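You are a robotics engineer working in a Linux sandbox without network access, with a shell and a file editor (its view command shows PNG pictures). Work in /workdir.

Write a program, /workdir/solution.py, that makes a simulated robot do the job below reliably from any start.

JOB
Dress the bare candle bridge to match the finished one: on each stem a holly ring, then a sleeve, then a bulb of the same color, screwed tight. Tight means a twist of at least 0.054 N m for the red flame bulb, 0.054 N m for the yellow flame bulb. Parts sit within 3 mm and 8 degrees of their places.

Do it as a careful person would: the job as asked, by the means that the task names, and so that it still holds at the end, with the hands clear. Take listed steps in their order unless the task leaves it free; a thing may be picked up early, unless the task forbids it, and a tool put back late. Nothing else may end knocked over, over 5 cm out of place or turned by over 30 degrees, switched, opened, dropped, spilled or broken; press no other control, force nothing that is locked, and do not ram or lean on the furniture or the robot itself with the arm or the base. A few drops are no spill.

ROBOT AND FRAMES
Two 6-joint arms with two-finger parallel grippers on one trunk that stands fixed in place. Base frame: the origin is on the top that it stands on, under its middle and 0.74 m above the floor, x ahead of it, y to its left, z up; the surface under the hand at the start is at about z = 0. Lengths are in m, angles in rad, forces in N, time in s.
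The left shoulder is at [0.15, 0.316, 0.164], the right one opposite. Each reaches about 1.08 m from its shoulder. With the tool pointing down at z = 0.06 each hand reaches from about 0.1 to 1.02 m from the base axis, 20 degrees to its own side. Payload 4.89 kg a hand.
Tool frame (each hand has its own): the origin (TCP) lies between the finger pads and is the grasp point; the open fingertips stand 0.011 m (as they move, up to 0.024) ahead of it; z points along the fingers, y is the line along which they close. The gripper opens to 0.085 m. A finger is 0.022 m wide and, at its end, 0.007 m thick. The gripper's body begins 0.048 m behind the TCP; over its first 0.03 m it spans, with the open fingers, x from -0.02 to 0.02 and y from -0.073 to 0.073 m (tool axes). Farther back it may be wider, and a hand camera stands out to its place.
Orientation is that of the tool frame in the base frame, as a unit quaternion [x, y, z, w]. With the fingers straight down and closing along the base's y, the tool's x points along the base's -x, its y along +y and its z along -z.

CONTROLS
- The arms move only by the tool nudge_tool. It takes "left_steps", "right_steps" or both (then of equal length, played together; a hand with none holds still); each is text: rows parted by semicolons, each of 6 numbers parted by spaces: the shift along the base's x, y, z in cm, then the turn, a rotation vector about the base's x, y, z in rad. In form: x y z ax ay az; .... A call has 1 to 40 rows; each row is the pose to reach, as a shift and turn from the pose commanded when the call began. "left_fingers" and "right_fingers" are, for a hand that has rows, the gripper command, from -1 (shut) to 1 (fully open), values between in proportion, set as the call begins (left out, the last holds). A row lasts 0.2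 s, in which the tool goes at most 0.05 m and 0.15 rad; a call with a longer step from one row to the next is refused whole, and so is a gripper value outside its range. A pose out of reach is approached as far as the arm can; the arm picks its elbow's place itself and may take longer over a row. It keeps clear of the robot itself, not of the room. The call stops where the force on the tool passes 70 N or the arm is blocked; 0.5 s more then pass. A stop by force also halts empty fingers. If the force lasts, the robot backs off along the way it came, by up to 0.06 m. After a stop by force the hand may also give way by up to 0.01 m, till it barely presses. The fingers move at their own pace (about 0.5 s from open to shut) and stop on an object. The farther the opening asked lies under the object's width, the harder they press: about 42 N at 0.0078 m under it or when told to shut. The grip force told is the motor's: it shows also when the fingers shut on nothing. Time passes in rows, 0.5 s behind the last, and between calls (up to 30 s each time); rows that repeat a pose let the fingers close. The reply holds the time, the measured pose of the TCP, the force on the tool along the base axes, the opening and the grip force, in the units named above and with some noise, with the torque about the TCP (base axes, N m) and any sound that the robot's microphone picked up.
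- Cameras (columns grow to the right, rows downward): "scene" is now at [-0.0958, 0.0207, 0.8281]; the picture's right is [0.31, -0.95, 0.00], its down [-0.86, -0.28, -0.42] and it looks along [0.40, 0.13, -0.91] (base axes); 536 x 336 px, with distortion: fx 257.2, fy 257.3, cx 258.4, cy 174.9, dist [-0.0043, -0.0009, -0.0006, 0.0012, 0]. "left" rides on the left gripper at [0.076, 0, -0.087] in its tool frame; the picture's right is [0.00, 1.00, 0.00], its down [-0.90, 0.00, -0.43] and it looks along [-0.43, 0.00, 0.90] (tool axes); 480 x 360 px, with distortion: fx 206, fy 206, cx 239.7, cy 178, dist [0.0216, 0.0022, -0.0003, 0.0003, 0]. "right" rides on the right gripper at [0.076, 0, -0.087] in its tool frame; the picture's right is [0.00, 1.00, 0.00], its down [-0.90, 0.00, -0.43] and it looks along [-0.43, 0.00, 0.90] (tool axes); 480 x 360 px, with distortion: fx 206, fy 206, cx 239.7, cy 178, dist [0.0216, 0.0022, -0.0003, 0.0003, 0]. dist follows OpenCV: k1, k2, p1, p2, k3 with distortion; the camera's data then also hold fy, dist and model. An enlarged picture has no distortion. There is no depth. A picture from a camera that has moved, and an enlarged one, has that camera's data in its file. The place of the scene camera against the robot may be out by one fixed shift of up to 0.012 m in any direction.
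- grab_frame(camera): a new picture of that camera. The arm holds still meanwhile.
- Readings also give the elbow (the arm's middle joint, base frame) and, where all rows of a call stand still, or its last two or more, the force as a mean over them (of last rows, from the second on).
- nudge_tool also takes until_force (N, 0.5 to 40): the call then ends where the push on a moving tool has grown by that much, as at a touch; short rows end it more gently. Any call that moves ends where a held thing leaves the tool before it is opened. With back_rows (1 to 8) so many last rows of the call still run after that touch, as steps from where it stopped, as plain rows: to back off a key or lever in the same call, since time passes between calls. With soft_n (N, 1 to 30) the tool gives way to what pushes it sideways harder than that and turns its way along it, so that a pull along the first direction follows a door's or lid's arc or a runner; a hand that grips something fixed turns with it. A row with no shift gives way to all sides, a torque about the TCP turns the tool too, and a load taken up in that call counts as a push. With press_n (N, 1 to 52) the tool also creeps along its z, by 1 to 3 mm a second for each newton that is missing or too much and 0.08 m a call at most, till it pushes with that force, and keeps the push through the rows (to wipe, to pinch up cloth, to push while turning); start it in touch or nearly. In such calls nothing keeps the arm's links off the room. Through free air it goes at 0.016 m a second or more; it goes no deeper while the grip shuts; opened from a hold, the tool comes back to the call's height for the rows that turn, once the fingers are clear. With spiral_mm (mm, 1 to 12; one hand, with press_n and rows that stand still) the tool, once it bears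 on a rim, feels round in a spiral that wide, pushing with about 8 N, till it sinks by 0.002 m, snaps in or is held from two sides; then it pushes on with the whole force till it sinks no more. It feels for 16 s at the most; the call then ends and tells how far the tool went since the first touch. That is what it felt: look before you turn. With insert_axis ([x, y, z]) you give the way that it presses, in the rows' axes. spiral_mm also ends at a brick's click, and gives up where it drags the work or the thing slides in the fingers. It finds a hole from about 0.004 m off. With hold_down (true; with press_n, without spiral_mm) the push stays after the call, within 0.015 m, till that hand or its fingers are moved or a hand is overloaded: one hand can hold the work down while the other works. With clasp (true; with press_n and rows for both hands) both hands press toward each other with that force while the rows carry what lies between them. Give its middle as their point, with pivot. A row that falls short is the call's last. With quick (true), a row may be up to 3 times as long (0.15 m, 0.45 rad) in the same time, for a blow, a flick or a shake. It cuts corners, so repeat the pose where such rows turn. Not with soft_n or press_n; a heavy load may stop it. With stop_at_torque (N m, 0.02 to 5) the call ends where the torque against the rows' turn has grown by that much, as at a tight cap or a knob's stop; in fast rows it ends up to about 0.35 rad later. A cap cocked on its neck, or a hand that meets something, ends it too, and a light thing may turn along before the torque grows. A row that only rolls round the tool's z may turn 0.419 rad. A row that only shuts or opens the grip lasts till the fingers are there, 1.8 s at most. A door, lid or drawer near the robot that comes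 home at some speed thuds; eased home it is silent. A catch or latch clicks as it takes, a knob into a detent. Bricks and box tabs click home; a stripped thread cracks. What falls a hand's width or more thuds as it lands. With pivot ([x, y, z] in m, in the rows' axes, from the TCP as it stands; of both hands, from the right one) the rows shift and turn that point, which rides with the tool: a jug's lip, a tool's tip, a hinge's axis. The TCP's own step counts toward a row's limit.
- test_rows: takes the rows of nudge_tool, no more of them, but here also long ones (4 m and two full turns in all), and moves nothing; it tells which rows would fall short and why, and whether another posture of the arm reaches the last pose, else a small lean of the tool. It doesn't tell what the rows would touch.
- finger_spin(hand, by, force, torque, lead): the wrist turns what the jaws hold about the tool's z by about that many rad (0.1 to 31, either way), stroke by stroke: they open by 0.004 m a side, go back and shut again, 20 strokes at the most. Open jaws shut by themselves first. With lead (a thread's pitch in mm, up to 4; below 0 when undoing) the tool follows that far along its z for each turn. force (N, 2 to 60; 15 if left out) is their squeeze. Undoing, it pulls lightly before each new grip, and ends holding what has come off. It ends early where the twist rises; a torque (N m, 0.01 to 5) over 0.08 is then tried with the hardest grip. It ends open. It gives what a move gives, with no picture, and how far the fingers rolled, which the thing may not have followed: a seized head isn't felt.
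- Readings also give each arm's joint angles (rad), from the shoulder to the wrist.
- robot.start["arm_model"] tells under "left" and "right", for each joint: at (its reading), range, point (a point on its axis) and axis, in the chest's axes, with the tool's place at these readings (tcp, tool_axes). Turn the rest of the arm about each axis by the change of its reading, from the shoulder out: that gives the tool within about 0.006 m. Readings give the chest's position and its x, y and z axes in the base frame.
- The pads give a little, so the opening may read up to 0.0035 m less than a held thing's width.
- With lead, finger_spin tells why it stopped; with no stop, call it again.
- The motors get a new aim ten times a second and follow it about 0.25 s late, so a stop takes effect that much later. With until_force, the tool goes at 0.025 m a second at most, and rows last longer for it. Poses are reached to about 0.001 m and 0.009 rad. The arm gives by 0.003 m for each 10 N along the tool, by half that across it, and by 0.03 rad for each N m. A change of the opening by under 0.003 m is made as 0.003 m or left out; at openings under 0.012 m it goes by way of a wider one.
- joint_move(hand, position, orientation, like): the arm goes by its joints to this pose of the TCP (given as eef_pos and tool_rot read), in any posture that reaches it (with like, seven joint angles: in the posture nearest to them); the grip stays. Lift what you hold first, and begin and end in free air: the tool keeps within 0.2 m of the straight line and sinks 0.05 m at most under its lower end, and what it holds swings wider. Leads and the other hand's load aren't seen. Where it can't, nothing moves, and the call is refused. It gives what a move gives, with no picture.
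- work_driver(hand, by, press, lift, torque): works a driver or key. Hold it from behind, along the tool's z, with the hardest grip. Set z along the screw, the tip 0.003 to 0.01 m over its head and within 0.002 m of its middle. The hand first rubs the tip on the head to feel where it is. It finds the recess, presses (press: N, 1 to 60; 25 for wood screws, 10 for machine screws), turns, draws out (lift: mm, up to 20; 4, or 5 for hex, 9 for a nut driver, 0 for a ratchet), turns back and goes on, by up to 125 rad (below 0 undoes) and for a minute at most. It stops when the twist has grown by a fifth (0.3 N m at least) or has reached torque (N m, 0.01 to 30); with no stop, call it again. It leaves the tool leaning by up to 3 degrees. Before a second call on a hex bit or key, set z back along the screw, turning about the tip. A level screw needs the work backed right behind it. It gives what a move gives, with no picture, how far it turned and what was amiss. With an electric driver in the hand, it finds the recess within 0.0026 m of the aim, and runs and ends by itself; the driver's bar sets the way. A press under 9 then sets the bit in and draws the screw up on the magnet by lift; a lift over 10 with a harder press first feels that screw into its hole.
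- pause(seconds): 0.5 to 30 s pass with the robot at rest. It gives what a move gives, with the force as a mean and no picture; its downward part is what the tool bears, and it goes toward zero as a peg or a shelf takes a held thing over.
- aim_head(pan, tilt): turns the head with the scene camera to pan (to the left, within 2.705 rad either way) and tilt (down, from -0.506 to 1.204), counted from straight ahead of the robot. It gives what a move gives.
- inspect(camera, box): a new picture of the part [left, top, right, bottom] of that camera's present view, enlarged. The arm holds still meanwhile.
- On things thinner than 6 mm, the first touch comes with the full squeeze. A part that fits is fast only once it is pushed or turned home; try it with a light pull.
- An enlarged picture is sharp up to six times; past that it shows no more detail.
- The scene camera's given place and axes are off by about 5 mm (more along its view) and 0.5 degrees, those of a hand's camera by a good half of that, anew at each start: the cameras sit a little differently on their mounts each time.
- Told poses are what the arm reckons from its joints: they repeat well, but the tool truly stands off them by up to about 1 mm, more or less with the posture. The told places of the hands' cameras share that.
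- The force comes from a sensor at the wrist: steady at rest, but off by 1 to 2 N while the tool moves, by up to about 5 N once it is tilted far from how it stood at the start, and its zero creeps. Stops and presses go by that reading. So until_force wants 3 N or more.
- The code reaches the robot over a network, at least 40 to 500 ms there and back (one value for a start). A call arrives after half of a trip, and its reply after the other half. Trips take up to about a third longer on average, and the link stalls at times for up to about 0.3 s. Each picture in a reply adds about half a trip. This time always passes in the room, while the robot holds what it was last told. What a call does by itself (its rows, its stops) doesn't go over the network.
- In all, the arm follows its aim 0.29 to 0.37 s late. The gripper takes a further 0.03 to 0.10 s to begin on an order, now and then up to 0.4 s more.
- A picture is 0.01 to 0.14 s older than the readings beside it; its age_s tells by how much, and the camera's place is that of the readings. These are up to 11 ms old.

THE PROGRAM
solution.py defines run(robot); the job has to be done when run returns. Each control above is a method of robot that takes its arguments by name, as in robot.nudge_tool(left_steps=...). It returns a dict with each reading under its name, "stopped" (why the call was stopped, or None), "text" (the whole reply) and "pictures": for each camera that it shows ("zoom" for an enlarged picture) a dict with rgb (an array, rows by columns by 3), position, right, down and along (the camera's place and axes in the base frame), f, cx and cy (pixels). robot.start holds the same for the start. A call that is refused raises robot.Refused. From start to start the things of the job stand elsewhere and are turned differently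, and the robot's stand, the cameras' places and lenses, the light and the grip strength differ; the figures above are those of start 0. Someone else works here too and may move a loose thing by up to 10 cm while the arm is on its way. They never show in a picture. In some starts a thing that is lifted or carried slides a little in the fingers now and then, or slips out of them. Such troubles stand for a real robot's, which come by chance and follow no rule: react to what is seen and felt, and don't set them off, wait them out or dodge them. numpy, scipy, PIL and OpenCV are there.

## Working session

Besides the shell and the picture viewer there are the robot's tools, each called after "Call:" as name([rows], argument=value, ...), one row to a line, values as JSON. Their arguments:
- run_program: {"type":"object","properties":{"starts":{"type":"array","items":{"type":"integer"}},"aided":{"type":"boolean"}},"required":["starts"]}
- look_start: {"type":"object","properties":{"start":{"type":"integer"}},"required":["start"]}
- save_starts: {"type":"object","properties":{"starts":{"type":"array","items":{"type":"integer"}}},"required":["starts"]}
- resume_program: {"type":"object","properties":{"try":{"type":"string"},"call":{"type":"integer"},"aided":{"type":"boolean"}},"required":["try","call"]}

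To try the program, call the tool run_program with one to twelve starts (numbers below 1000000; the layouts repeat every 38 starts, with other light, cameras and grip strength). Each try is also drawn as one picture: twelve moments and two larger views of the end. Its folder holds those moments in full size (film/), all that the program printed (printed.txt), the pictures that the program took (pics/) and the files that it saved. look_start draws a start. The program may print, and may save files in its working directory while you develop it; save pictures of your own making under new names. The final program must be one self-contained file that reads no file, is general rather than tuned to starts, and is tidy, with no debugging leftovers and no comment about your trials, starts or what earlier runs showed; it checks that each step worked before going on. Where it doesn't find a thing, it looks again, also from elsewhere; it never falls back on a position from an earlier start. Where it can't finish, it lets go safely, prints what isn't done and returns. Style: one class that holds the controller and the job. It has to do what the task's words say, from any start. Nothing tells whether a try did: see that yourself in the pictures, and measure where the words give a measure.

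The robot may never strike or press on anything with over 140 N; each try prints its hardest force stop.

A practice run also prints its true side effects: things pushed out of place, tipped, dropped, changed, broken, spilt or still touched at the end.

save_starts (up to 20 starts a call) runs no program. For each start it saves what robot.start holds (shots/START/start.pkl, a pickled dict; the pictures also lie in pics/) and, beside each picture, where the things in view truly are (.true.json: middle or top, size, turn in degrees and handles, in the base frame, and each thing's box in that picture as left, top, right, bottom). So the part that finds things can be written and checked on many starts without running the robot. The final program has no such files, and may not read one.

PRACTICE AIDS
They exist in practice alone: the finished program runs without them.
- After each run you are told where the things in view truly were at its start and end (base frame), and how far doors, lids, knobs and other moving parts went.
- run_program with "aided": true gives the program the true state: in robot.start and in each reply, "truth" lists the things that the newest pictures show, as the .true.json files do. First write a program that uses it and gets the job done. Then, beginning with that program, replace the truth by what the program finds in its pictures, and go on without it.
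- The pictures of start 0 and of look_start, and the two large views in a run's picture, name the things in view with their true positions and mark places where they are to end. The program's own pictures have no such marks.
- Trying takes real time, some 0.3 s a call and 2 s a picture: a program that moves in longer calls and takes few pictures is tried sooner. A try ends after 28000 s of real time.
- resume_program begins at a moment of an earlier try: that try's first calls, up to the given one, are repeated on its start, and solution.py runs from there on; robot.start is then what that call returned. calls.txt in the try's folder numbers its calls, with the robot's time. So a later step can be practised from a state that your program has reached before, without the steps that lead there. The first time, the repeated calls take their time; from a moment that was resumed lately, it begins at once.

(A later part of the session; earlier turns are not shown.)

```bash
cd /workdir && cat src/p3_view.py src/p4_find.py src/p4b_measure.py
```

```text
# ---------------------------------------------------------------- pictures


def make_view(picture, mount=np.zeros(6)):
    """A picture with its camera; mount corrects the camera's told place and axes."""
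    told = Rotation.from_matrix([picture["right"], picture["down"], picture["along"]]).as_matrix()
    tool_axes = told.T @ CAMERA_AXES
    return Rec(
        picture=picture, rgb=picture["rgb"], f=picture["f"], centre=np.array([picture["cx"], picture["cy"]]),
        place=picture["position"] + told.T @ mount[:3], axes=turn(mount[3:]) @ told,
        tool_place=picture["position"] - tool_axes @ CAMERA_PLACE, tool_axes=tool_axes)


def project(view, points):
    local = (points - view.place) @ view.axes.T
    return view.centre + view.f * local[..., :2] / np.maximum(local[..., 2:], 1e-3)


def on_plane(view, pixels, height):
    """Where the rays through these pixels meet a level plane."""
    flat = (np.asarray(pixels) - view.centre) / view.f
    rays = np.concatenate([flat, np.ones_like(flat[..., :1])], -1) @ view.axes
    return view.place + rays * (height - view.place[2]) / np.minimum(rays[..., 2:], -0.05)


def sample(image, pixels, border=cv2.BORDER_REPLICATE):
    flat = pixels.reshape(-1, 2).astype(np.float32)
    maps = np.pad(flat, ((0, -len(flat) % 512), (0, 0))).reshape(-1, 512, 2)
    values = cv2.remap(image, maps, None, cv2.INTER_LINEAR, borderMode=border)
    return values.reshape((-1,) + image.shape[2:])[:len(flat)].reshape(pixels.shape[:-1] + image.shape[2:])


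def covered(view, cloud, margin=0.0):
    """Which pixels these balls cover."""
    mask = np.zeros(view.rgb.shape[:2], np.uint8)
    offsets = cloud[:, :3] - view.place
    depths, distances = offsets @ view.axes[2], np.linalg.norm(offsets, axis=1)
    radii = view.f * (cloud[:, 3] + margin) * np.sqrt(distances / np.maximum(depths, 1e-3) ** 3)
    shown = depths > 0.45 * distances
    for (column, row), radius in zip(project(view, cloud[shown, :3]), radii[shown]):
        cv2.circle(mask, (int(column), int(row)), int(radius) + 1, 1, -1)
    return mask > 0


def covered_by_fingers(view, gap):
    mask = np.zeros(view.rgb.shape[:2], np.uint8)
    corners = np.array(np.meshgrid([-1, 1], [-1, 1], [-1, 1])).reshape(3, -1).T
    for centre, half in list(zip(*gripper_boxes(gap)))[5:]:
        points = view.tool_place + (centre + corners * (half + 0.002)) @ view.tool_axes.T
        cv2.fillConvexPoly(mask, cv2.convexHull(project(view, points).astype(np.int32)), 1)
    return mask > 0


def log_colours(view, blur=0.7):
    """Per pixel: the logarithms of red over green, of blue over green, and of green."""
    logs = np.log(cv2.GaussianBlur(view.rgb.astype(np.float32), (0, 0), blur) + 8)
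    return np.dstack([logs[..., 0] - logs[..., 1], logs[..., 2] - logs[..., 1], logs[..., 1]])


def band(values, low, high, soft):
    """1 between low and high, falling to 0 over about soft at either side."""
    return np.clip(np.minimum(values - low, high - values) / soft + 0.5, 0, 1)


def tints(view):
    """How much redder, bluer and lighter each pixel is than the pale green table round it."""
    maps = log_colours(view)
    small = maps[::4, ::4]
    green = (small[..., 0] < 0.04) & (small[..., 1] < -0.03) & (small[..., 1] > -0.6)
    green &= small[..., 2] > np.percentile(small[..., 2], 80) - 0.9
    table = np.median(small[green] if green.any() else small.reshape(-1, 3), axis=0)
    for tolerance in ([0.06, 0.2, 0.7], [0.03, 0.07, 0.35]):
        weight = np.all(np.abs(small - table) < tolerance, axis=-1).astype(np.float32)
        total = cv2.GaussianBlur(weight, (0, 0), 9)[..., None] + 0.01
        table = (cv2.GaussianBlur(small * weight[..., None], (0, 0), 9) + 0.01 * table) / total
    return (maps - cv2.resize(table, maps.shape[1::-1])).transpose(2, 0, 1)


def add_layers(view, hidden=False):
    """Gives the view one map for each material, and the pixels that can be trusted."""
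    red, blue, light = tints(view)
    wood = band(red, 0.13, 0.48, 0.03) * band(blue, -0.48, -0.09, 0.04)
    table = band(red, -0.06, 0.05, 0.03) * band(blue, -0.14, 0.14, 0.05) * band(light, -9, 0.2, 0.08)
    cream = band(red + 0.3 * np.clip(light - 0.12, 0, 0.15), 0.05, 0.22, 0.03) * band(blue, -0.22, 0.25, 0.05)
    lacquer = band(red, 0.45, 9, 0.15) * band(blue, -0.35, 9, 0.15)
    gold = band(red, 0.1, 9, 0.05) * band(blue, -9, -0.45, 0.15)
    holly = band(red, -9, -0.07, 0.06) * band(light, -9, -0.2, 0.1)
    view.layers = {
        "ground": np.maximum(table, wood), "table": table * band(light, -0.6, 9, 0.1),
        "cream": cream * (1 - wood),
        "holly": holly, "wood": wood, "lacquer": lacquer, "gold": gold, "light": light,
        "glass": np.minimum(lacquer + gold, 1), "bridge": np.minimum(lacquer + 0.6 * holly, 1),
    }
    view.shown = np.ones_like(red) * ~np.asarray(hidden)
    return view


# ---------------------------------------------------------------- finding things in wide pictures

TABLE_LOW, TABLE_HIGH = np.array([-0.12, -0.6]), np.array([0.72, 0.6])


def circle(radius, height, count=12):
    return radius * level(np.arange(count) * 2 * np.pi / count) + height * UP


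def rectangle(half_length, half_width, height):
    along = np.linspace(-1, 1, max(4, int(half_length / 0.012))) * (half_length - 0.003)
    points = [(x, s * half_width) for s in (1, -1) for x in along]
    points += [(s * half_length, y * half_width) for s in (1, -1) for y in (-0.5, 0, 0.5)]
    return np.column_stack([points, np.full(len(points), height)])


def placed(points, poses):
    """Points of a model at each of the poses (x, y, yaw)."""
    along, across = (level(poses[:, 2:3] + angle) for angle in (0, np.pi / 2))
    feet = (poses * [1, 1, 0])[:, None]
    return feet + points[:, :1] * along + points[:, 1:2] * across + points[:, 2:] * UP


def evidence(views, layer, points, enough=0.75):
    """The mean of a layer over each row of points; it fades where few of them are in sight."""
    total = 0
    for view in views:
        image = np.dstack([view.layers[layer] * view.shown, view.shown]).astype(np.float32)
        total = total + sample(image, project(view, points), cv2.BORDER_CONSTANT)
    value, seen = np.moveaxis(total / np.maximum(total[..., 1:], 1), -1, 0).mean(-1)
    return value / np.maximum(seen, enough)


def contrast(views, layer, inside, outside):
    """A score for poses: the layer fills the inside, and the table lies round it."""
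    def score(poses):
        near, far = placed(inside, poses), placed(outside, poses)
        ground = np.minimum(1, evidence(views, "ground", far) / 0.35)
        return (evidence(views, layer, near) - evidence(views, layer, far)) * ground
    return score


def seeds(views, layer, points, spacing, yaws=(0.0,)):
    """Poses on a grid over the table at which these points show much of the layer."""
    x, y = np.mgrid[TABLE_LOW[0]:TABLE_HIGH[0]:spacing, TABLE_LOW[1]:TABLE_HIGH[1]:spacing]
    grid = np.column_stack([x.ravel(), y.ravel(), np.zeros(x.size)])
    grid = grid[evidence(views, layer, placed(points, grid)) > 0.45]
    return (grid[:, None] + np.outer(yaws, UP)).reshape(-1, 3)


def best_poses(score, poses, steps, least, apart):
    """The local bests of a score, refined from these poses, as (score, pose)."""
    found = []
    values = score(poses) if len(poses) else np.zeros(0)
    neighbours = np.array(np.meshgrid(*[[0, -1, 1]] * 3)).reshape(3, -1).T * steps
    while values.max(initial=0) > 0.7 * least:
        pose = poses[values.argmax()]
        values[np.linalg.norm((poses - pose)[:, :2], axis=1) < apart] = 0
        for scale in (1, 0.5, 0.5, 0.25, 0.25):
            trials = score(pose + scale * neighbours)
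            pose = pose + scale * neighbours[trials.argmax()]
        if trials.max() > least:
            found.append((float(trials.max()), pose))
    return found


def distinct(things):
    """Of things that would overlap, only the one with the best score."""

    def are_apart(a, b):
        columns = all(t.kind == "sleeve" and not is_lying(t) for t in (a, b))
        return distance_between(thing_balls(a), thing_balls(b)) > (0.008 if columns else -0.007)

    kept = []
    for thing in sorted(things, key=lambda t: -t.score):
        if all(are_apart(thing, other) for other in kept):
            kept.append(thing)
    return kept


def is_gone(view, thing):
    """Whether bare table shows where the thing should be."""
    share = 0.5 if thing.kind in KINDS else 0.25
    return evidence([view], "table", thing_balls(thing)[None, :, :3], 0.4)[0] > share


def find_fixtures(views, kind):
    """The two things that look most like a bridge, or like a board."""
    layer, size, height = ("bridge", BRIDGE_SIZE, 0.014) if kind == "bridge" else ("wood", BOARD_SIZE, 0.008)
    inside, outside = (
        np.vstack([rectangle(size[0] / 2 + d, size[1] / 2 + d, height) for d in offsets])
        for offsets in ((-0.002, -0.007), (0.005, 0.012)))
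    poses = seeds(views, layer, circle(0.44 * size[1], height, 8), 0.012, YAWS[:12])
    found = best_poses(contrast(views, layer, inside, outside), poses, [0.006, 0.006, 0.1], 0.4, 0.05)
    return distinct([fixture(kind, pose, score=value) for value, pose in found])[:2]


def holly_on(views, bridge):
    rings = [hoop(seated(bridge, index, "ring"), 0.01, 0.02, 12) for index in range(3)]
    return evidence(views, "holly", np.vstack(rings)[None])[0]


def bulb_colour(views, points):
    """The colour of the glass at these points, or None where there is none."""
    red, yellow = (evidence(views, layer, points[None])[0] for layer in ("lacquer", "gold"))
    return None if red + yellow < 0.4 else "red" if red > yellow else "yellow"


def find_rings(view):
    inside = np.vstack([circle(radius, 0.01) for radius in (0.012, 0.021)])
    outside = np.vstack([circle(0.031, 0.006, 16), circle(0.002, 0.008, 4)])
    score = contrast([view], "holly", inside, outside)
    poses = seeds([view], "holly", inside[::3], 0.007)
    return [part("ring", [*pose[:2], 0], score=value)
            for value, pose in best_poses(score, poses, [0.004, 0.004, 0], 0.45, 0.03)]


def find_bulbs(view):
    along = np.linspace(0.003, 0.051, 9)
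    radius = np.interp(along, *np.transpose(THREAD[:2] + GLASS))
    inside, outside = (
        np.array([(x - BULB_LENGTH / 2, s * r, BULB_RADIUS) for s in (1, -1) for x, r in zip(along, radii)])
        for radii in (radius - 0.0025, radius + 0.004))
    outside = np.vstack([outside, [(s * 0.034, y, BULB_RADIUS) for s in (1, -1) for y in (-0.003, 0, 0.003)]])
    poses = seeds([view], "glass", circle(0.004, BULB_RADIUS, 4), 0.005, YAWS)
    found = []
    for value, pose in best_poses(contrast([view], "glass", inside, outside), poses, [0.003, 0.003, 0.13], 0.6, 0.02):
        colour = bulb_colour([view], placed(inside[np.abs(inside[:, 0]) < 0.012], pose[None])[0])
        foot = [*pose[:2], BULB_RADIUS] - BULB_LENGTH / 2 * level(pose[2])
        found.append(part("bulb", foot, level(pose[2]), colour=colour, score=value))
    return found


def find_standing_sleeves(view):
    """Cream columns with a dark hole on top."""
    found = []
    for length in (SHORT, TALL):
        heights = np.linspace(0.006, length - 0.004, 6)
        rim, hole = circle(0.0102, length), circle(0.0045, length, 6)
        inside = np.vstack([[(0, y, z) for y in (-0.007, 0.007) for z in heights], rim])
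        outside = np.array([(0, y, z) for y in (-0.018, 0.018) for z in heights] + [
            (s * 0.018, y, z) for s, z in ((1, length), (-1, 0)) for y in (-0.005, 0, 0.005)])
        column = contrast([view], "cream", inside, outside)

        def score(poses):
            away = poses[:, :2] - view.place[:2]
            poses = np.column_stack([poses[:, :2], np.arctan2(away[:, 1], away[:, 0])])
            depth = evidence([view], "light", placed(rim, poses)) - evidence([view], "light", placed(hole, poses))
            return np.minimum(column(poses), 0.4 + depth) * np.clip(depth / 0.2, 0, 1) + 0.1 * np.tanh(depth)

        poses = seeds([view], "cream", inside[::3], 0.004)
        found += [part("sleeve", [*pose[:2], 0], length=length, score=value)
                  for value, pose in best_poses(score, poses, [0.002, 0.002, 0], 0.6, 0.02)]
    return distinct(found)


def find_lying_sleeves(view):
    found = []
    poses = seeds([view], "cream", circle(0.008, SLEEVE_RADIUS, 6), 0.006, YAWS[:12])
    for length in (SHORT, TALL):
        inside, outside = (rectangle(length / 2 + d, SLEEVE_RADIUS + d, SLEEVE_RADIUS) for d in (-0.004, 0.006))
        score = contrast([view], "cream", inside, outside)
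        for value, pose in best_poses(score, poses, [0.003, 0.003, 0.13], 0.65, 0.025):
            foot = [*pose[:2], SLEEVE_RADIUS] - length / 2 * level(pose[2])
            found.append(part("sleeve", foot, level(pose[2]), length=length, score=value))
    return distinct(found)


def is_in_sight(view, thing):
    """Whether the whole of a part is seen, and steeply from above."""
    centres = thing_balls(thing)[:, :3]
    shown = sample(view.shown, project(view, centres), cv2.BORDER_CONSTANT)
    return shown.mean() > 0.85 and unit(view.place - middle(thing))[2] > 0.8


# ---------------------------------------------------------------- measuring things in close pictures

# How the logarithms of red, green and blue change outward across a clear edge of each sort.
ANY_CHANGE = np.zeros(3)
LIGHTER = np.array([2.0, 2.0, 0.5])
LESS_WARM = np.array([-2.5, 1.0, 1.5])
LESS_GOLD = np.array([0.0, -2.0, 2.0])
LESS_RED = np.array([-1.5, 1.5, 0.0])
LESS_CREAM = np.array([-15.0, 13.5, 0.0])


def convex_edge(view, corners, change):
    """Points along the outline of these corners, with its outward normals in the picture."""
    pixels = project(view, corners)
    order = cv2.convexHull(pixels.astype(np.float32), returnPoints=False)[:, 0]
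    order = np.append(order, order[0])
    sides = np.diff(pixels[order], axis=0)
    marks = np.concatenate([[0], np.cumsum(np.linalg.norm(sides, axis=1))])
    along = np.arange(0, marks[-1], 4.0)
    points = np.column_stack([np.interp(along, marks, c) for c in corners[order].T])
    normals = unit(sides[np.searchsorted(marks, along, "right") - 1] @ [[0, -1], [1, 0]])
    return Rec(points=points, pixels=project(view, points), normals=normals, change=change)


def outside_by(edge, pixels):
    return dot(pixels[:, None] - edge.pixels, edge.normals).max(1)


def edges_of(view, thing):
    """The edges that a part shows in a view, as rows of points, normals and colour changes."""

    def round_edge(profile, change):
        return convex_edge(view, np.vstack([hoop(thing, *row) for row in profile]), change)

    if thing.kind == "bulb":
        edges = [round_edge(THREAD, LESS_GOLD), round_edge(NECK, LESS_WARM), round_edge(GLASS, LESS_WARM)]
        for edge in edges:
            edge.shown = np.all([outside_by(other, edge.pixels) > -0.5 for other in edges], axis=0)
        if thing.gripped:
            # The lower glass mirrors the fingers, so the thread counts twice in its place.
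            edges[2].shown &= (edges[2].points - thing.foot) @ thing.axis > BULB_WAIST + 0.004
            edges[1] = edges[0]
    elif thing.kind == "ring":
        berries = hoop(thing, BERRY_HEIGHT, BERRY_CIRCLE, 6)
        facing = BERRY_RADIUS * level(YAWS) @ view.axes
        edges = [convex_edge(view, berry + facing, LESS_RED) for berry in berries]
        if thing.gripped:
            rims = [round_edge([(height, RING_BORE)], ANY_CHANGE) for height in (0, RING_HEIGHT)]
            for rim, other in (rims, rims[::-1]):
                rim.shown = outside_by(other, rim.pixels) < 0
            edges += rims
    elif thing.kind == "socket":
        edges = [round_edge([(0, SOCKET_BORE)], LIGHTER), round_edge([(0, SOCKET_RIM)], ANY_CHANGE)]
    elif unit(view.place - middle(thing)) @ thing.axis > (0.97 if thing.gripped else 0.8):
        edges = [round_edge([(thing.length, SLEEVE_BORE)], LIGHTER),
                 round_edge([(thing.length, SLEEVE_RADIUS)], ANY_CHANGE),
                 round_edge([(0, SLEEVE_BORE)], ANY_CHANGE)]
        edges[2].shown = outside_by(edges[0], edges[2].pixels) < -3
    else:
        edges = [round_edge([(0, SLEEVE_RADIUS), (thing.length, SLEEVE_RADIUS)], LESS_CREAM)]
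        if thing.gripped:
            edges.append(round_edge([(thing.length, SLEEVE_BORE)], LIGHTER))
    rows = [np.hstack([e.points, e.normals, np.tile(e.change, (len(e.points), 1))])[getattr(e, "shown", ...)]
            for e in edges]
    return np.split(np.vstack(rows), [3, 5], axis=1)


def edge_strength(logs, pixels, normals, changes, width):
    """How clearly (up to 1) the expected edges lie at these pixels."""
    step = sample(logs, pixels + width * normals) - sample(logs, pixels - width * normals)
    return np.tanh(np.where(changes.any(-1), dot(step, changes), 2 * np.linalg.norm(step, axis=-1)))


def shifts(*vectors):
    return [np.concatenate([v, np.zeros(3)]) for v in vectors]


def turns(*vectors):
    return [np.concatenate([np.zeros(3), v]) for v in vectors]


def displaced(points, centre, twists):
    """The points after each of the twists (a shift, and a turn about the centre)."""
    return (points - centre) @ turn(twists[:, 3:]).transpose(0, 2, 1) + centre + twists[:, None, :3]


def fit_edges(view, thing, wide, fine=()):
    """Moves a part till its edges match the picture; its score is the share that then does.

    wide and fine are the ways in which it may be off, each as large as is likely; along the wide
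    ones it is searched for.
    """
    moves, centre = np.array([*wide, *fine]), middle(thing)
    colours = view.rgb.astype(np.float32)
    logs = np.log(colours + 15)
    millimetre = 0.001 * view.f / ((thing.foot - view.place) @ view.axes[2])

    def posed(amounts):
        twist = amounts @ moves
        return moved(turned(thing, turn(twist[3:])), twist[:3])

    count = round(5000 ** (1 / len(wide))) // 2 * 2 + 1
    grid = np.array(np.meshgrid(*[np.linspace(-2.5, 2.5, count)] * len(wide))).reshape(len(wide), -1).T
    grid = np.pad(grid, ((0, 0), (0, len(fine))))
    points, normals, changes = (rows[::len(rows) // 90 + 1] for rows in edges_of(view, thing))
    blur = max(1.0, 2000 * millimetre * np.linalg.norm(moves[:len(wide), :3], axis=1).min(
        where=moves[:len(wide), :3].any(1), initial=1) / count)
    pixels = project(view, displaced(points, centre, grid @ moves))
    scores = edge_strength(cv2.GaussianBlur(logs, (0, 0), blur), pixels, normals, changes, blur).mean(-1)
    amounts = grid[np.argmax(scores - 0.002 * dot(grid, grid))]

    colours, logs = (cv2.GaussianBlur(image, (0, 0), 0.8) for image in (colours, logs))
    tolerance = max(0.6, 0.12 * millimetre)
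    for reach in np.maximum(3 * tolerance, np.array([2.5, 1.5, 0.8, 0.5]) * blur):
        now = posed(amounts)
        points, normals, changes = edges_of(view, now)
        pixels, across = project(view, points), np.linspace(-reach, reach, 25)[:, None]
        line = pixels + across[..., None] * normals
        rise = np.linalg.norm(sample(colours, line + normals) - sample(colours, line - normals), axis=-1)
        strength = edge_strength(logs, line, normals, changes, 2.0)
        rise *= np.clip(strength / 0.2, 0, 1)
        peak = np.maximum(rise - 0.7 * rise.max(0), 0) * (np.abs(across - across[rise.argmax(0), 0]) < 2.1)
        offsets = (peak * across).sum(0) / (peak.sum(0) + 1e-9)
        found = (rise.max(0) > 4) & (np.abs(offsets) < 0.9 * reach)
        slopes = 100 * dot(project(view, displaced(points, middle(now), moves / 100)) - pixels, normals)
        step = np.zeros(len(moves))
        for spread in np.geomspace(reach, tolerance, 6):
            weights = found / (spread**2 + (step @ slopes - offsets) ** 2) * 40 / len(found)
            step = np.linalg.solve((slopes * weights) @ slopes.T + np.eye(len(moves)),
                                   slopes @ (weights * offsets) - amounts)
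        amounts = amounts + step
    return changed(posed(amounts), score=np.mean(found & (np.abs(step @ slopes - offsets) < 1.5 * tolerance)))


def at_height(view, thing, point, height):
    """The part, slid along the line of sight till this point of it has the given height."""
    return moved(thing, on_plane(view, project(view, point), height) - point)


def grounded(view, thing):
    """The part set on the table, if it was measured to be nearly there."""
    height = {"sleeve": SLEEVE_RADIUS, "bulb": BULB_RADIUS}.get(thing.kind, 0) * is_lying(thing)
    point = middle(thing) if is_lying(thing) else thing.foot + thing.length * thing.axis
    height += 0 if is_lying(thing) else thing.length
    return at_height(view, thing, point, height) if point[2] < height + 0.005 else thing


def measure_socket(view, top, doubt=0.003):
    depth = shifts(1.5 * doubt * unit(top - view.place))
    rough = fit_edges(view, part("socket", top), shifts(*doubt * np.eye(3)[:2]), depth)
    socket = fit_edges(view, part("socket", at_height(view, rough, rough.foot, top[2]).foot),
                       shifts(*0.0006 * np.eye(3)[:2]) + depth)
    return at_height(view, socket, socket.foot, top[2])


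def drips(view, sleeve, start):
    """How strongly a lying sleeve is streaked along its length, from this height on."""
    across = unit(np.cross(sleeve.axis, view.place - sleeve.foot))
    angles = np.linspace(-0.95, 0.95, 48)[:, None, None]
    surface = SLEEVE_RADIUS * (np.sin(angles) * across + np.cos(angles) * np.cross(across, sleeve.axis))
    points = sleeve.foot + surface + np.linspace(start, start + 0.008, 12)[:, None] * sleeve.axis
    shades = sample(log_colours(view)[..., 2], project(view, points)).mean(1)
    return np.std(shades[4:] + shades[:-4] - 2 * shades[2:-2])


def measure_loose(view, thing, doubt=0.004, sure=False):
    """The pose of a part on the table; unless sure, also which way round or how long it is."""
    sideways, ray = shifts(*doubt * np.eye(3)[:2]), unit(middle(thing) - view.place)
    if thing.kind == "ring":
        return fit_edges(view, thing, sideways + turns(0.21 * UP), shifts(0.003 * ray) + turns(*0.02 * np.eye(3)[:2]))
    if is_lying(thing):
        wide = sideways + turns(30 * doubt * UP)
        fine = shifts(0.003 * ray) + turns(0.02 * unit(np.cross(UP, thing.axis)))
        guesses = [thing]
        if not sure and thing.kind == "bulb":
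            guesses.append(flipped(thing))
        elif not sure:
            other = SHORT + TALL - thing.length
            guesses.append(changed(thing, length=other, foot=middle(thing) - other / 2 * thing.axis))
        best = max((fit_edges(view, guess, wide, fine) for guess in guesses), key=lambda t: t.score)
        if not sure and thing.kind == "sleeve" and drips(view, best, 0.002) > drips(view, flipped(best), 0.002):
            return flipped(best)
        return best
    top = thing.foot + thing.length * thing.axis
    ray = unit(top - view.place)
    tilts = turns(*0.004 * np.eye(3)[:2])
    if sure:
        return fit_edges(view, thing, sideways, shifts(0.001 * ray) + tilts)
    best = fit_edges(view, thing, sideways + shifts(0.013 * ray), tilts)
    top = best.foot + best.length * best.axis
    length = SHORT if top[2] < (SHORT + TALL) / 2 + 0.005 else TALL
    return changed(best, length=length, foot=top - length * best.axis)


def measure_held(view, thing):
    """The pose of a part that may have slid between the fingers."""
    x, y, z = view.tool_axes.T
    ray = unit(middle(thing) - view.place)
    if thing.kind == "ring":
        wide = shifts(0.003 * np.cross(ray, y), 0.001 * y) + turns(0.21 * thing.axis)
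        fine = shifts(0.003 * ray) + turns(0.08 * y, 0.04 * np.cross(y, thing.axis))
    else:
        wide = shifts(0.003 * x, 0.003 * z) + turns(0.06 * y)
        fine = shifts(0.001 * y) + turns(0.02 * x, 0.02 * z)
    return changed(fit_edges(view, changed(thing, gripped=True), wide, fine), gripped=False)


def measure_fitted(view, thing):
    """The pose of a part on a stem."""
    sideways = shifts(*0.002 * np.eye(3)[:2])
    third = turns(0.21 * UP) if thing.kind == "ring" else shifts(0.004 * UP)
    return fit_edges(view, thing, sideways + third, shifts(0.003 * UP) + turns(*0.03 * np.eye(3)[:2]))


def find_parts(view):
    """The loose parts in a view; their scores favour a view from straight above."""
    guesses = find_rings(view) + find_bulbs(view) + find_standing_sleeves(view) + find_lying_sleeves(view)
    found = []
    for guess in filter(lambda thing: is_in_sight(view, thing), guesses):
        thing = grounded(view, measure_loose(view, guess))
        if thing.score > 0.4:
            steepness = unit(view.place - middle(thing))[2]
            found.append(changed(thing, score=(guess.score + thing.score) / 2 * steepness))
    return distinct(found)
```

```bash
cd /workdir && cat src/p4c_grasp.py src/p5_motion.py src/p6_look.py
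```

```text
# ---------------------------------------------------------------- ways to hold the parts

WIDTH = {"ring": 0.049, "sleeve": 0.023, "bulb": 0.0215}
PLAY, SQUEEZE = 0.01, 0.005
PAD_HALF_WIDTH, PAD_CLEARANCE = 0.011, 0.0012
# What a grasp allows: to put the part on a stem, to stand it up, or only to put it elsewhere.
TO_STEM, TO_STAND, TO_MOVE = 2, 1, 0


def grasp_lying(thing, skew, lean):
    """A lying part is raised with the camera at its top end and the fingers leaning to its foot."""
    endwise, askew = abs(np.sin(skew)) > 0.9, 0.1 < abs(np.sin(skew)) < 0.9
    raising = skew == 0 and 0 < lean < 0.6
    width = thing.length if endwise else WIDTH[thing.kind]
    axes = tool_down(heading(-thing.axis) + skew, lean)
    point = middle(thing) if thing.kind == "bulb" or not raising else thing.foot + (thing.length - 0.02) * thing.axis
    across = 0.005 * np.sign(lean) * endwise
    depth = (BULB_RADIUS - PAD_CLEARANCE - (PAD_HALF_WIDTH - abs(across)) * abs(np.sin(lean))) / np.cos(lean)
    return Rec(place=point + axes @ [-across, 0, depth - fingertip(width)], axes=axes, width=width,
               opening=width + PLAY * (1 + askew), penalty=2 * abs(lean - 0.35) + 2 * endwise + 3 * askew,
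               use=TO_MOVE if not raising else TO_STEM if thing.kind == "bulb" else TO_STAND)


def grasp_standing(thing, yaw, lean):
    """A ring or a standing sleeve goes to its stem with the camera over its bore."""
    width, axes = WIDTH[thing.kind], tool_down(yaw, lean)
    if thing.kind == "ring":
        corner = axes @ [-PAD_HALF_WIDTH, 0, fingertip(width)]
        offset = PAD_CLEARANCE * UP - corner + 0.004 * level(yaw)
    else:
        offset = (thing.length - 0.006) * UP - (axes @ CAMERA_PLACE) * [1, 1, 0] * (lean < -0.5)
    tilt = turn_between(UP, thing.axis)
    return Rec(place=thing.foot + tilt @ offset, axes=tilt @ axes, width=width, opening=width + PLAY,
               penalty=3 * abs(lean + 0.6), use=TO_STEM if lean < -0.4 else TO_MOVE)


def grasps_of(thing):
    """Tool poses that hold a part, each with a way to it from straight above and one from behind."""
    if is_lying(thing):
        skews = np.add.outer([0, np.pi], [0, -0.35, 0.35, np.pi / 2]).ravel()
        leans = (0.4, 0.55, 0.25, 0.1, 0.75, -0.15, -0.45, -0.75)
        grasps = [grasp_lying(thing, skew, lean) for skew in skews for lean in leans]
    else:
        leans = {"ring": (-0.55, -0.7, -0.1), "sleeve": (-0.7, -0.1)}[thing.kind]
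        grasps = [grasp_standing(thing, yaw, lean) for lean in leans for yaw in YAWS]
    return [changed(grasp, above=grasp.place + 0.012 * UP + 0.038 * way, penalty=grasp.penalty + extra)
            for grasp in grasps if grasp.opening < FULL_GAP for way, extra in ((UP, 0), (-grasp.axes[:, 2], 1.5))]


def stacked(records, field):
    return np.array([getattr(record, field) for record in records])


def as_held(thing, place, axes):
    """A part in the frame of a tool at this pose."""
    return moved(thing, -axes.T @ place, axes.T)


def poses_for(held, point, up=None):
    """Tool poses, turned about the vertical, that bring the middle of a held part to a point.

    up is the direction in the tool's frame that is to point up: the part's axis if left out.
    """
    axes = turn(YAWS[:, None] * UP) @ turn_between(held.axis if up is None else up, UP)
    return point - axes @ middle(held), axes


def resting_up(held, upright):
    """The direction in the tool's frame that points up when a held part stands, or lies."""
    return held.axis if upright else unit(held.up - (held.up @ held.axis) * held.axis)


def looking_past(held, places, axes):
    """Tool places, drawn back from a stem's mouth, from which it is seen past the held part."""
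    over, back = {"ring": (0.025, 0.045), "sleeve": (0.02, 0.04), "bulb": (0.04, 0.0)}[held.kind]
    return places + over * UP - back * unit(axes[..., 2] * [1, 1, 0])


# ---------------------------------------------------------------- the controller and the job

WIDE_BOX = (75, 0, 405, 248)
SURVEY_SPOTS = ((0.1, 0.16), (0.3, 0.13), (0.52, 0.13), (0.52, 0.38), (0.3, 0.38))
SURVEY_YAWS = (-0.2, 0, 0.2, np.pi - 0.2, np.pi, np.pi + 0.2)
MOUNT_DOUBT = np.array([0.003, 0.003, 0.006, 0.005, 0.005, 0.005])
TWIST_NEEDED, TWIST_WANTED = 0.054, 0.115
MOST_STEPS, MOST_FAILURES = 70, 7


class Failed(Exception):
    """A step did not work out."""


class BridgeDresser:
    """Finds the things, and fits rings, sleeves and bulbs to the bare bridge."""

    def __init__(self, robot):
        self.robot = robot
        self.reading = dict(robot.start)
        self.hand = "left"
        self.held = None
        self.mount = {hand: np.zeros(6) for hand in HANDS}
        self.offset = {hand: np.zeros(3) for hand in HANDS}
        self.bare = self.finished = None
        self.boards, self.parts, self.colours, self.views = [], [], [], []
        self.tight, self.screwed = [False] * 3, [0.0] * 3
        self.wall = max(0.6, *(self.pose(hand)[0][0] + 0.03 for hand in HANDS))
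        self.surveys = 0
        self.outdated = True

    # ------------------------------------------------------------ moving

    def call(self, control, **arguments):
        try:
            reply = getattr(self.robot, control)(**arguments)
        except self.robot.Refused as reason:
            raise Failed(f"{control} was refused: {reason}") from reason
        self.reading.update(reply)
        return reply

    def pose(self, hand=None):
        """The tool's place and axes, in agreement with its camera's last picture."""
        hand = hand or self.hand
        axes = Rotation.from_quat(self.reading[f"{hand}_tool_rot"]).as_matrix()
        return self.reading[f"{hand}_eef_pos"] + self.offset[hand], axes

    def joints(self, hand=None):
        return np.delete(self.reading[f"{hand or self.hand}_joint angles"], 2)

    def gap(self):
        return self.reading[f"{self.hand}_finger_gap"]

    def fixtures(self):
        return [thing for thing in (self.bare, self.finished, *self.boards) if thing]

    def scene(self, hand, without=None, other_joints=PARKED):
        things = [thing for thing in self.fixtures() + self.parts if thing is not without]
        cloud = np.vstack([thing_balls(thing) for thing in things] + [balls([0, 0, 0.0], 0.01)])
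        return Rec(things=cloud, other_arm=arm_balls(OTHER[hand], other_joints), wall=self.wall)

    def follow(self, places, axes, opening=None, **options):
        """Plays poses as rows; returns why the call was stopped, if it was."""
        if opening is not None:
            options[f"{self.hand}_fingers"] = float(np.clip(2 * opening / FULL_GAP - 1, -1, 1))
        for rows in np.array_split(np.arange(len(places)), (len(places) + 39) // 40):
            place, now = self.pose()
            steps = np.hstack([100 * (places[rows] - place),
                               Rotation.from_matrix(axes[rows] @ now.T).as_rotvec()])
            options[f"{self.hand}_steps"] = "; ".join(" ".join(f"{v:.4f}" for v in row) for row in steps)
            reply = self.call("nudge_tool", **options)
            if self.held and opening is None and (
                    self.gap() < self.held.width - SQUEEZE + 0.0012 or "left the tool" in reply["text"]):
                kind, self.held, self.outdated = self.held.kind, None, True
                raise Failed(f"the {kind} has slipped out of the fingers")
            if reply["stopped"]:
                return reply["stopped"]
            if "out of reach" in reply["text"]:
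                raise Failed("a pose was out of reach")
        return None

    def feel(self, place, axes=None, shift=ROW_SHIFT, **options):
        """Moves the tool along a straight line; returns why it was stopped, if it was."""
        start = self.pose()
        places, frames = straight_path(start, (place, start[1] if axes is None else axes), shift)
        index = np.append(np.arange(len(places)), -1)
        return self.follow(places[index], frames[index], **options)

    def slide(self, place, axes=None, **options):
        stopped = self.feel(place, axes, **options)
        if stopped:
            raise Failed(f"the {self.hand} hand was stopped: {stopped}")

    def rise(self, height, **options):
        self.slide(self.pose()[0] + height * UP, **options)

    def set_fingers(self, opening):
        place, axes = self.pose()
        self.follow(np.array([place] * 4), np.array([axes] * 4), opening)

    def travel(self, goal, opening=None):
        """Takes the arm straight up, over and round all known things, and down to these joint angles."""
        hand, start = self.hand, np.clip(self.joints(), JOINT_LOW, JOINT_HIGH)
        scene = self.scene(hand, other_joints=self.joints(OTHER[hand]))
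        load, gap = self.held and thing_balls(self.held), max(self.gap(), opening or 0)

        def room(q):
            return clearance(hand, q, gap, scene, load)

        up, down = way_up(hand, start, room), way_up(hand, goal, room)[::-1]
        ends = room(np.array([up[-1], down[0]])).min(0)
        wanted = np.minimum([0, 0.02, TRAVEL_HEIGHT], ends - [0.002, 0.002, 0.015])
        route = ends[1] > 0 and room(np.array(down)).min() > -0.005 and find_route(
            hand, up[-1], down[0], lambda q: (room(q) - wanted).min(-1))
        if not route:
            raise Failed(f"no free way was found for the {hand} arm")
        path = np.vstack([joint_path(hand, way) for way in (up, route, down) if len(way) > 1] + [goal])
        arm = forward_kinematics(hand, path)
        stopped = self.follow(arm.place, arm.axes, opening)
        if stopped:
            self.outdated = True
            raise Failed(f"the {hand} arm was stopped on its way: {stopped}")

    def park(self):
        if np.abs(self.joints() - PARKED).max() > 0.1:
            self.travel(PARKED)

    def use(self, hand):
        """Parks the other arm and goes on with this one."""
        self.hand = OTHER[hand]
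        self.park()
        self.hand = hand

    def ranked(self, hand, stages, axes, gap, penalty=0.0, without=None, load=None):
        """Indices of the tool's axes that have room at their places in all stages, the best first."""
        scene = self.scene(hand, without)
        q = inverse_kinematics(hand, stages[0], axes)
        cost = 0.1 * np.nan_to_num(np.abs(q - self.joints(hand)) @ JOINT_WEIGHTS) + penalty
        room = np.full(len(axes), 0.012)
        for places in stages:
            left = np.nonzero(room > 0.0005)[0]
            q = inverse_kinematics(hand, places[left], axes[left])
            robot, things, table = clearance(hand, q, gap, scene, load).T
            room[left] = np.min([room[left], robot + 0.002, things, np.sign(table + 0.002)], axis=0)
        return [i for i in np.argsort(cost - 150 * room) if room[i] > 0.0005]

    def go_to_any(self, places, axes, order, opening=None):
        """Travels to the first of these poses to which there is a way; returns its index."""
        for i in order[:5]:
            before = self.reading["time_s"]
            try:
                self.travel(inverse_kinematics(self.hand, places[i], axes[i]), opening)
                return i
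            except Failed:
                if self.reading["time_s"] > before:
                    raise
        raise Failed(f"the {self.hand} arm does not get there")

    # ------------------------------------------------------------ looking

    def picture(self, box):
        reply = self.call("inspect", camera=self.hand, box=[int(round(edge)) for edge in box])
        view = make_view(reply["pictures"]["zoom"], self.mount[self.hand])
        self.offset[self.hand] = view.tool_place - self.reading[f"{self.hand}_eef_pos"]
        return view

    def close_up(self, thing, margin=0.012):
        """An enlarged picture of a part and this much round it."""
        place, axes = self.pose()
        wide = self.robot.start["pictures"][self.hand]
        camera = Rec(place=place + axes @ CAMERA_PLACE, axes=CAMERA_AXES @ axes.T,
                     f=wide["f"], centre=np.array([wide["cx"], wide["cy"]]))
        cloud, size = thing_balls(thing), np.array(wide["rgb"].shape[1::-1])
        pixels = project(camera, cloud[:, :3])
        reach = camera.f * (cloud[:, 3:] + margin) / ((cloud[:, :3] - camera.place) @ camera.axes[2:].T)
        low, high = (pixels - reach).min(0), (pixels + reach).max(0)
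        half = np.clip(((high - low) / size).max(), 1 / 6, 1) * size / 2
        centre = np.clip((low + high) / 2, half, size - half)
        return self.picture([*(centre - half), *(centre + half)])

    def wide_view(self):
        """A picture of the table under the hand, with the robot and its load blanked."""
        view = self.picture(WIDE_BOX)
        clouds = [TRUNK] + [arm_balls(hand, self.joints(hand))[4 * (hand == self.hand):] for hand in HANDS]
        if self.held:
            clouds.append(thing_balls(moved(self.held, *self.pose())))
        return add_layers(view, covered(view, np.vstack(clouds), 0.004) | covered_by_fingers(view, self.gap()))

    def look_from_above(self, point, distance, yaws=YAWS, leans=(0, -0.25, 0.25, -0.5, 0.5)):
        """Brings the camera over a point, which then lies in the picture's free part."""
        options = np.array([(yaw, lean, extra) for extra in (0, 0.06) for lean in leans for yaw in yaws])
        axes = np.array([tool_down(yaw, lean - 0.14) for yaw, lean, _ in options])
        sight = (distance + options[:, 2:]) * [-np.sin(0.14), 0, np.cos(0.14)]
        places = point - dot(axes, (CAMERA_PLACE + sight)[:, None])
        order = self.ranked(self.hand, [places], axes, self.gap(), penalty=np.abs(options) @ [0, 4, 12],
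                            load=self.held and thing_balls(self.held))
        self.go_to_any(places, axes, order)

    def survey(self):
        """Looks over the whole table, each time from other places, and notes all things anew."""
        shift = np.random.default_rng(self.surveys).uniform(-0.04, 0.04, 2) * (self.surveys > 0)
        self.surveys += 1
        views = []
        for hand in (self.hand, OTHER[self.hand]):
            if not self.held:
                self.use(hand)
            for x, y in SURVEY_SPOTS + shift:
                try:
                    self.look_from_above(np.array([x, SIDE[hand] * y, 0]), 0.38, SURVEY_YAWS)
                    views.append(self.wide_view())
                except Failed as failure:
                    print(f"One view is left out: {failure}")
        if not views:
            raise Failed("the table could not be looked at")
        self.note_fixtures(views)
        self.parts, self.views = [], views
        for view in views:
            self.note_parts(view)
        self.outdated = False
        if self.mount[self.hand].any() and not self.held:
            self.check_stems()

    def note_fixtures(self, views):
        self.boards = find_fixtures(views, "board")
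        bridges = find_fixtures(views, "bridge")
        if len(bridges) < 2:
            raise Failed("the two bridges were not both seen")
        if self.bare:
            finished, bare = sorted(bridges, key=lambda b: np.linalg.norm(b.foot - self.finished.foot))
        else:
            bare, finished = sorted(bridges, key=lambda b: holly_on(views, b))
            waists = [hoop(seated(finished, i, "bulb"), BULB_WAIST, 0.005, 8) for i in range(3)]
            self.colours = [bulb_colour(views, points) for points in waists]
            if None in self.colours:
                raise Failed("the bulbs of the finished bridge were not seen")
        before = self.bare or changed(bare, yaw=finished.yaw)
        bare.yaw += np.pi * round((before.yaw - bare.yaw) / np.pi)
        unmoved = max(np.linalg.norm(stem_top(bare, i) - stem_top(before, i)) for i in (0, 2)) < 0.006
        self.bare = before if unmoved and self.bare else changed(bare, fitted=before.fitted)
        self.finished = changed(finished, fitted=[KINDS] * 3)
        self.wall = self.finished.foot[0] + 0.13

    def note_parts(self, view):
        """Adds the loose parts in a view, and forgets those that it shows to be gone."""
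        bridges = np.vstack([outline_balls(self.bare), outline_balls(self.finished)])
        view.shown = view.shown * ~covered(view, bridges, 0.003)
        found = [thing for thing in find_parts(view) if middle(thing)[0] < self.wall - 0.03]
        self.parts = distinct(found + [thing for thing in self.parts if not is_gone(view, thing)])

    def look_round(self, point):
        """Looks at the table round a point and brings the things there up to date."""
        self.look_from_above(point * [1, 1, 0], 0.28)
        view = self.wide_view()
        if any(is_gone(view, thing) for thing in self.fixtures()):
            self.outdated = True
            raise Failed("a bridge or a board is no longer where it was")
        for thing in self.parts:
            thing.score *= 0.7
        self.note_parts(view)
        return view

    def check_stems(self):
        """Notes the parts that have come to sit on their stems unseen."""
        across = self.bare.yaw + np.add.outer([-np.pi / 2, np.pi / 2], [0, -0.4, 0.4]).ravel()
        self.look_from_above(stem_top(self.bare, 1), 0.22, across, (0.5, -0.5))
        for index, kinds in enumerate(self.bare.fitted):
            for kind in KINDS[len(kinds):][:1]:
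                seat = seated(self.bare, index, kind)
                if measure_fitted(self.close_up(seat), seat).score > 0.5:
                    kinds.append(kind)

    def calibrate(self):
        """Finds how the hand's camera really sits, and the bridge's place, from views of its stems."""
        sightings = []
        for quarter, distance in enumerate((0.2, 0.15, 0.23, 0.16)):
            yaws = self.bare.yaw + np.pi / 2 * (quarter + 0.5) + np.linspace(-0.5, 0.5, 5)
            try:
                self.look_from_above(stem_top(self.bare, 1), distance, yaws)
            except Failed as failure:
                print(f"One view is left out: {failure}")
                continue
            for index in range(3):
                view = self.close_up(part("socket", stem_top(self.bare, index)), 0.015)
                socket = measure_socket(view, stem_top(self.bare, index), 0.005)
                if socket.score > 0.35:
                    sightings.append((view.picture, index, project(view, socket.foot)))

        def misfits(values):
            bridge, errors = fixture("bridge", values[6:]), [values[:6] / MOUNT_DOUBT]
            for picture, index, pixel in sightings:
                seen = on_plane(make_view(picture, values[:6]), pixel, STEM_TOPS[index])
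                errors.append((seen - stem_top(bridge, index))[:2] / 0.0003)
            return np.concatenate(errors)

        start = [*self.mount[self.hand], *self.bare.foot[:2], self.bare.yaw]
        fit = least_squares(misfits, least_squares(misfits, start, loss="soft_l1").x, loss="cauchy")
        if np.sum(np.linalg.norm(fit.fun[6:].reshape(-1, 2), axis=1) < 3) < max(6, 0.7 * len(sightings)):
            self.outdated = True
            raise Failed("the views of the bare bridge's stems do not agree")
        self.mount[self.hand] = fit.x[:6]
        self.bare = fixture("bridge", fit.x[6:], fitted=self.bare.fitted)
```

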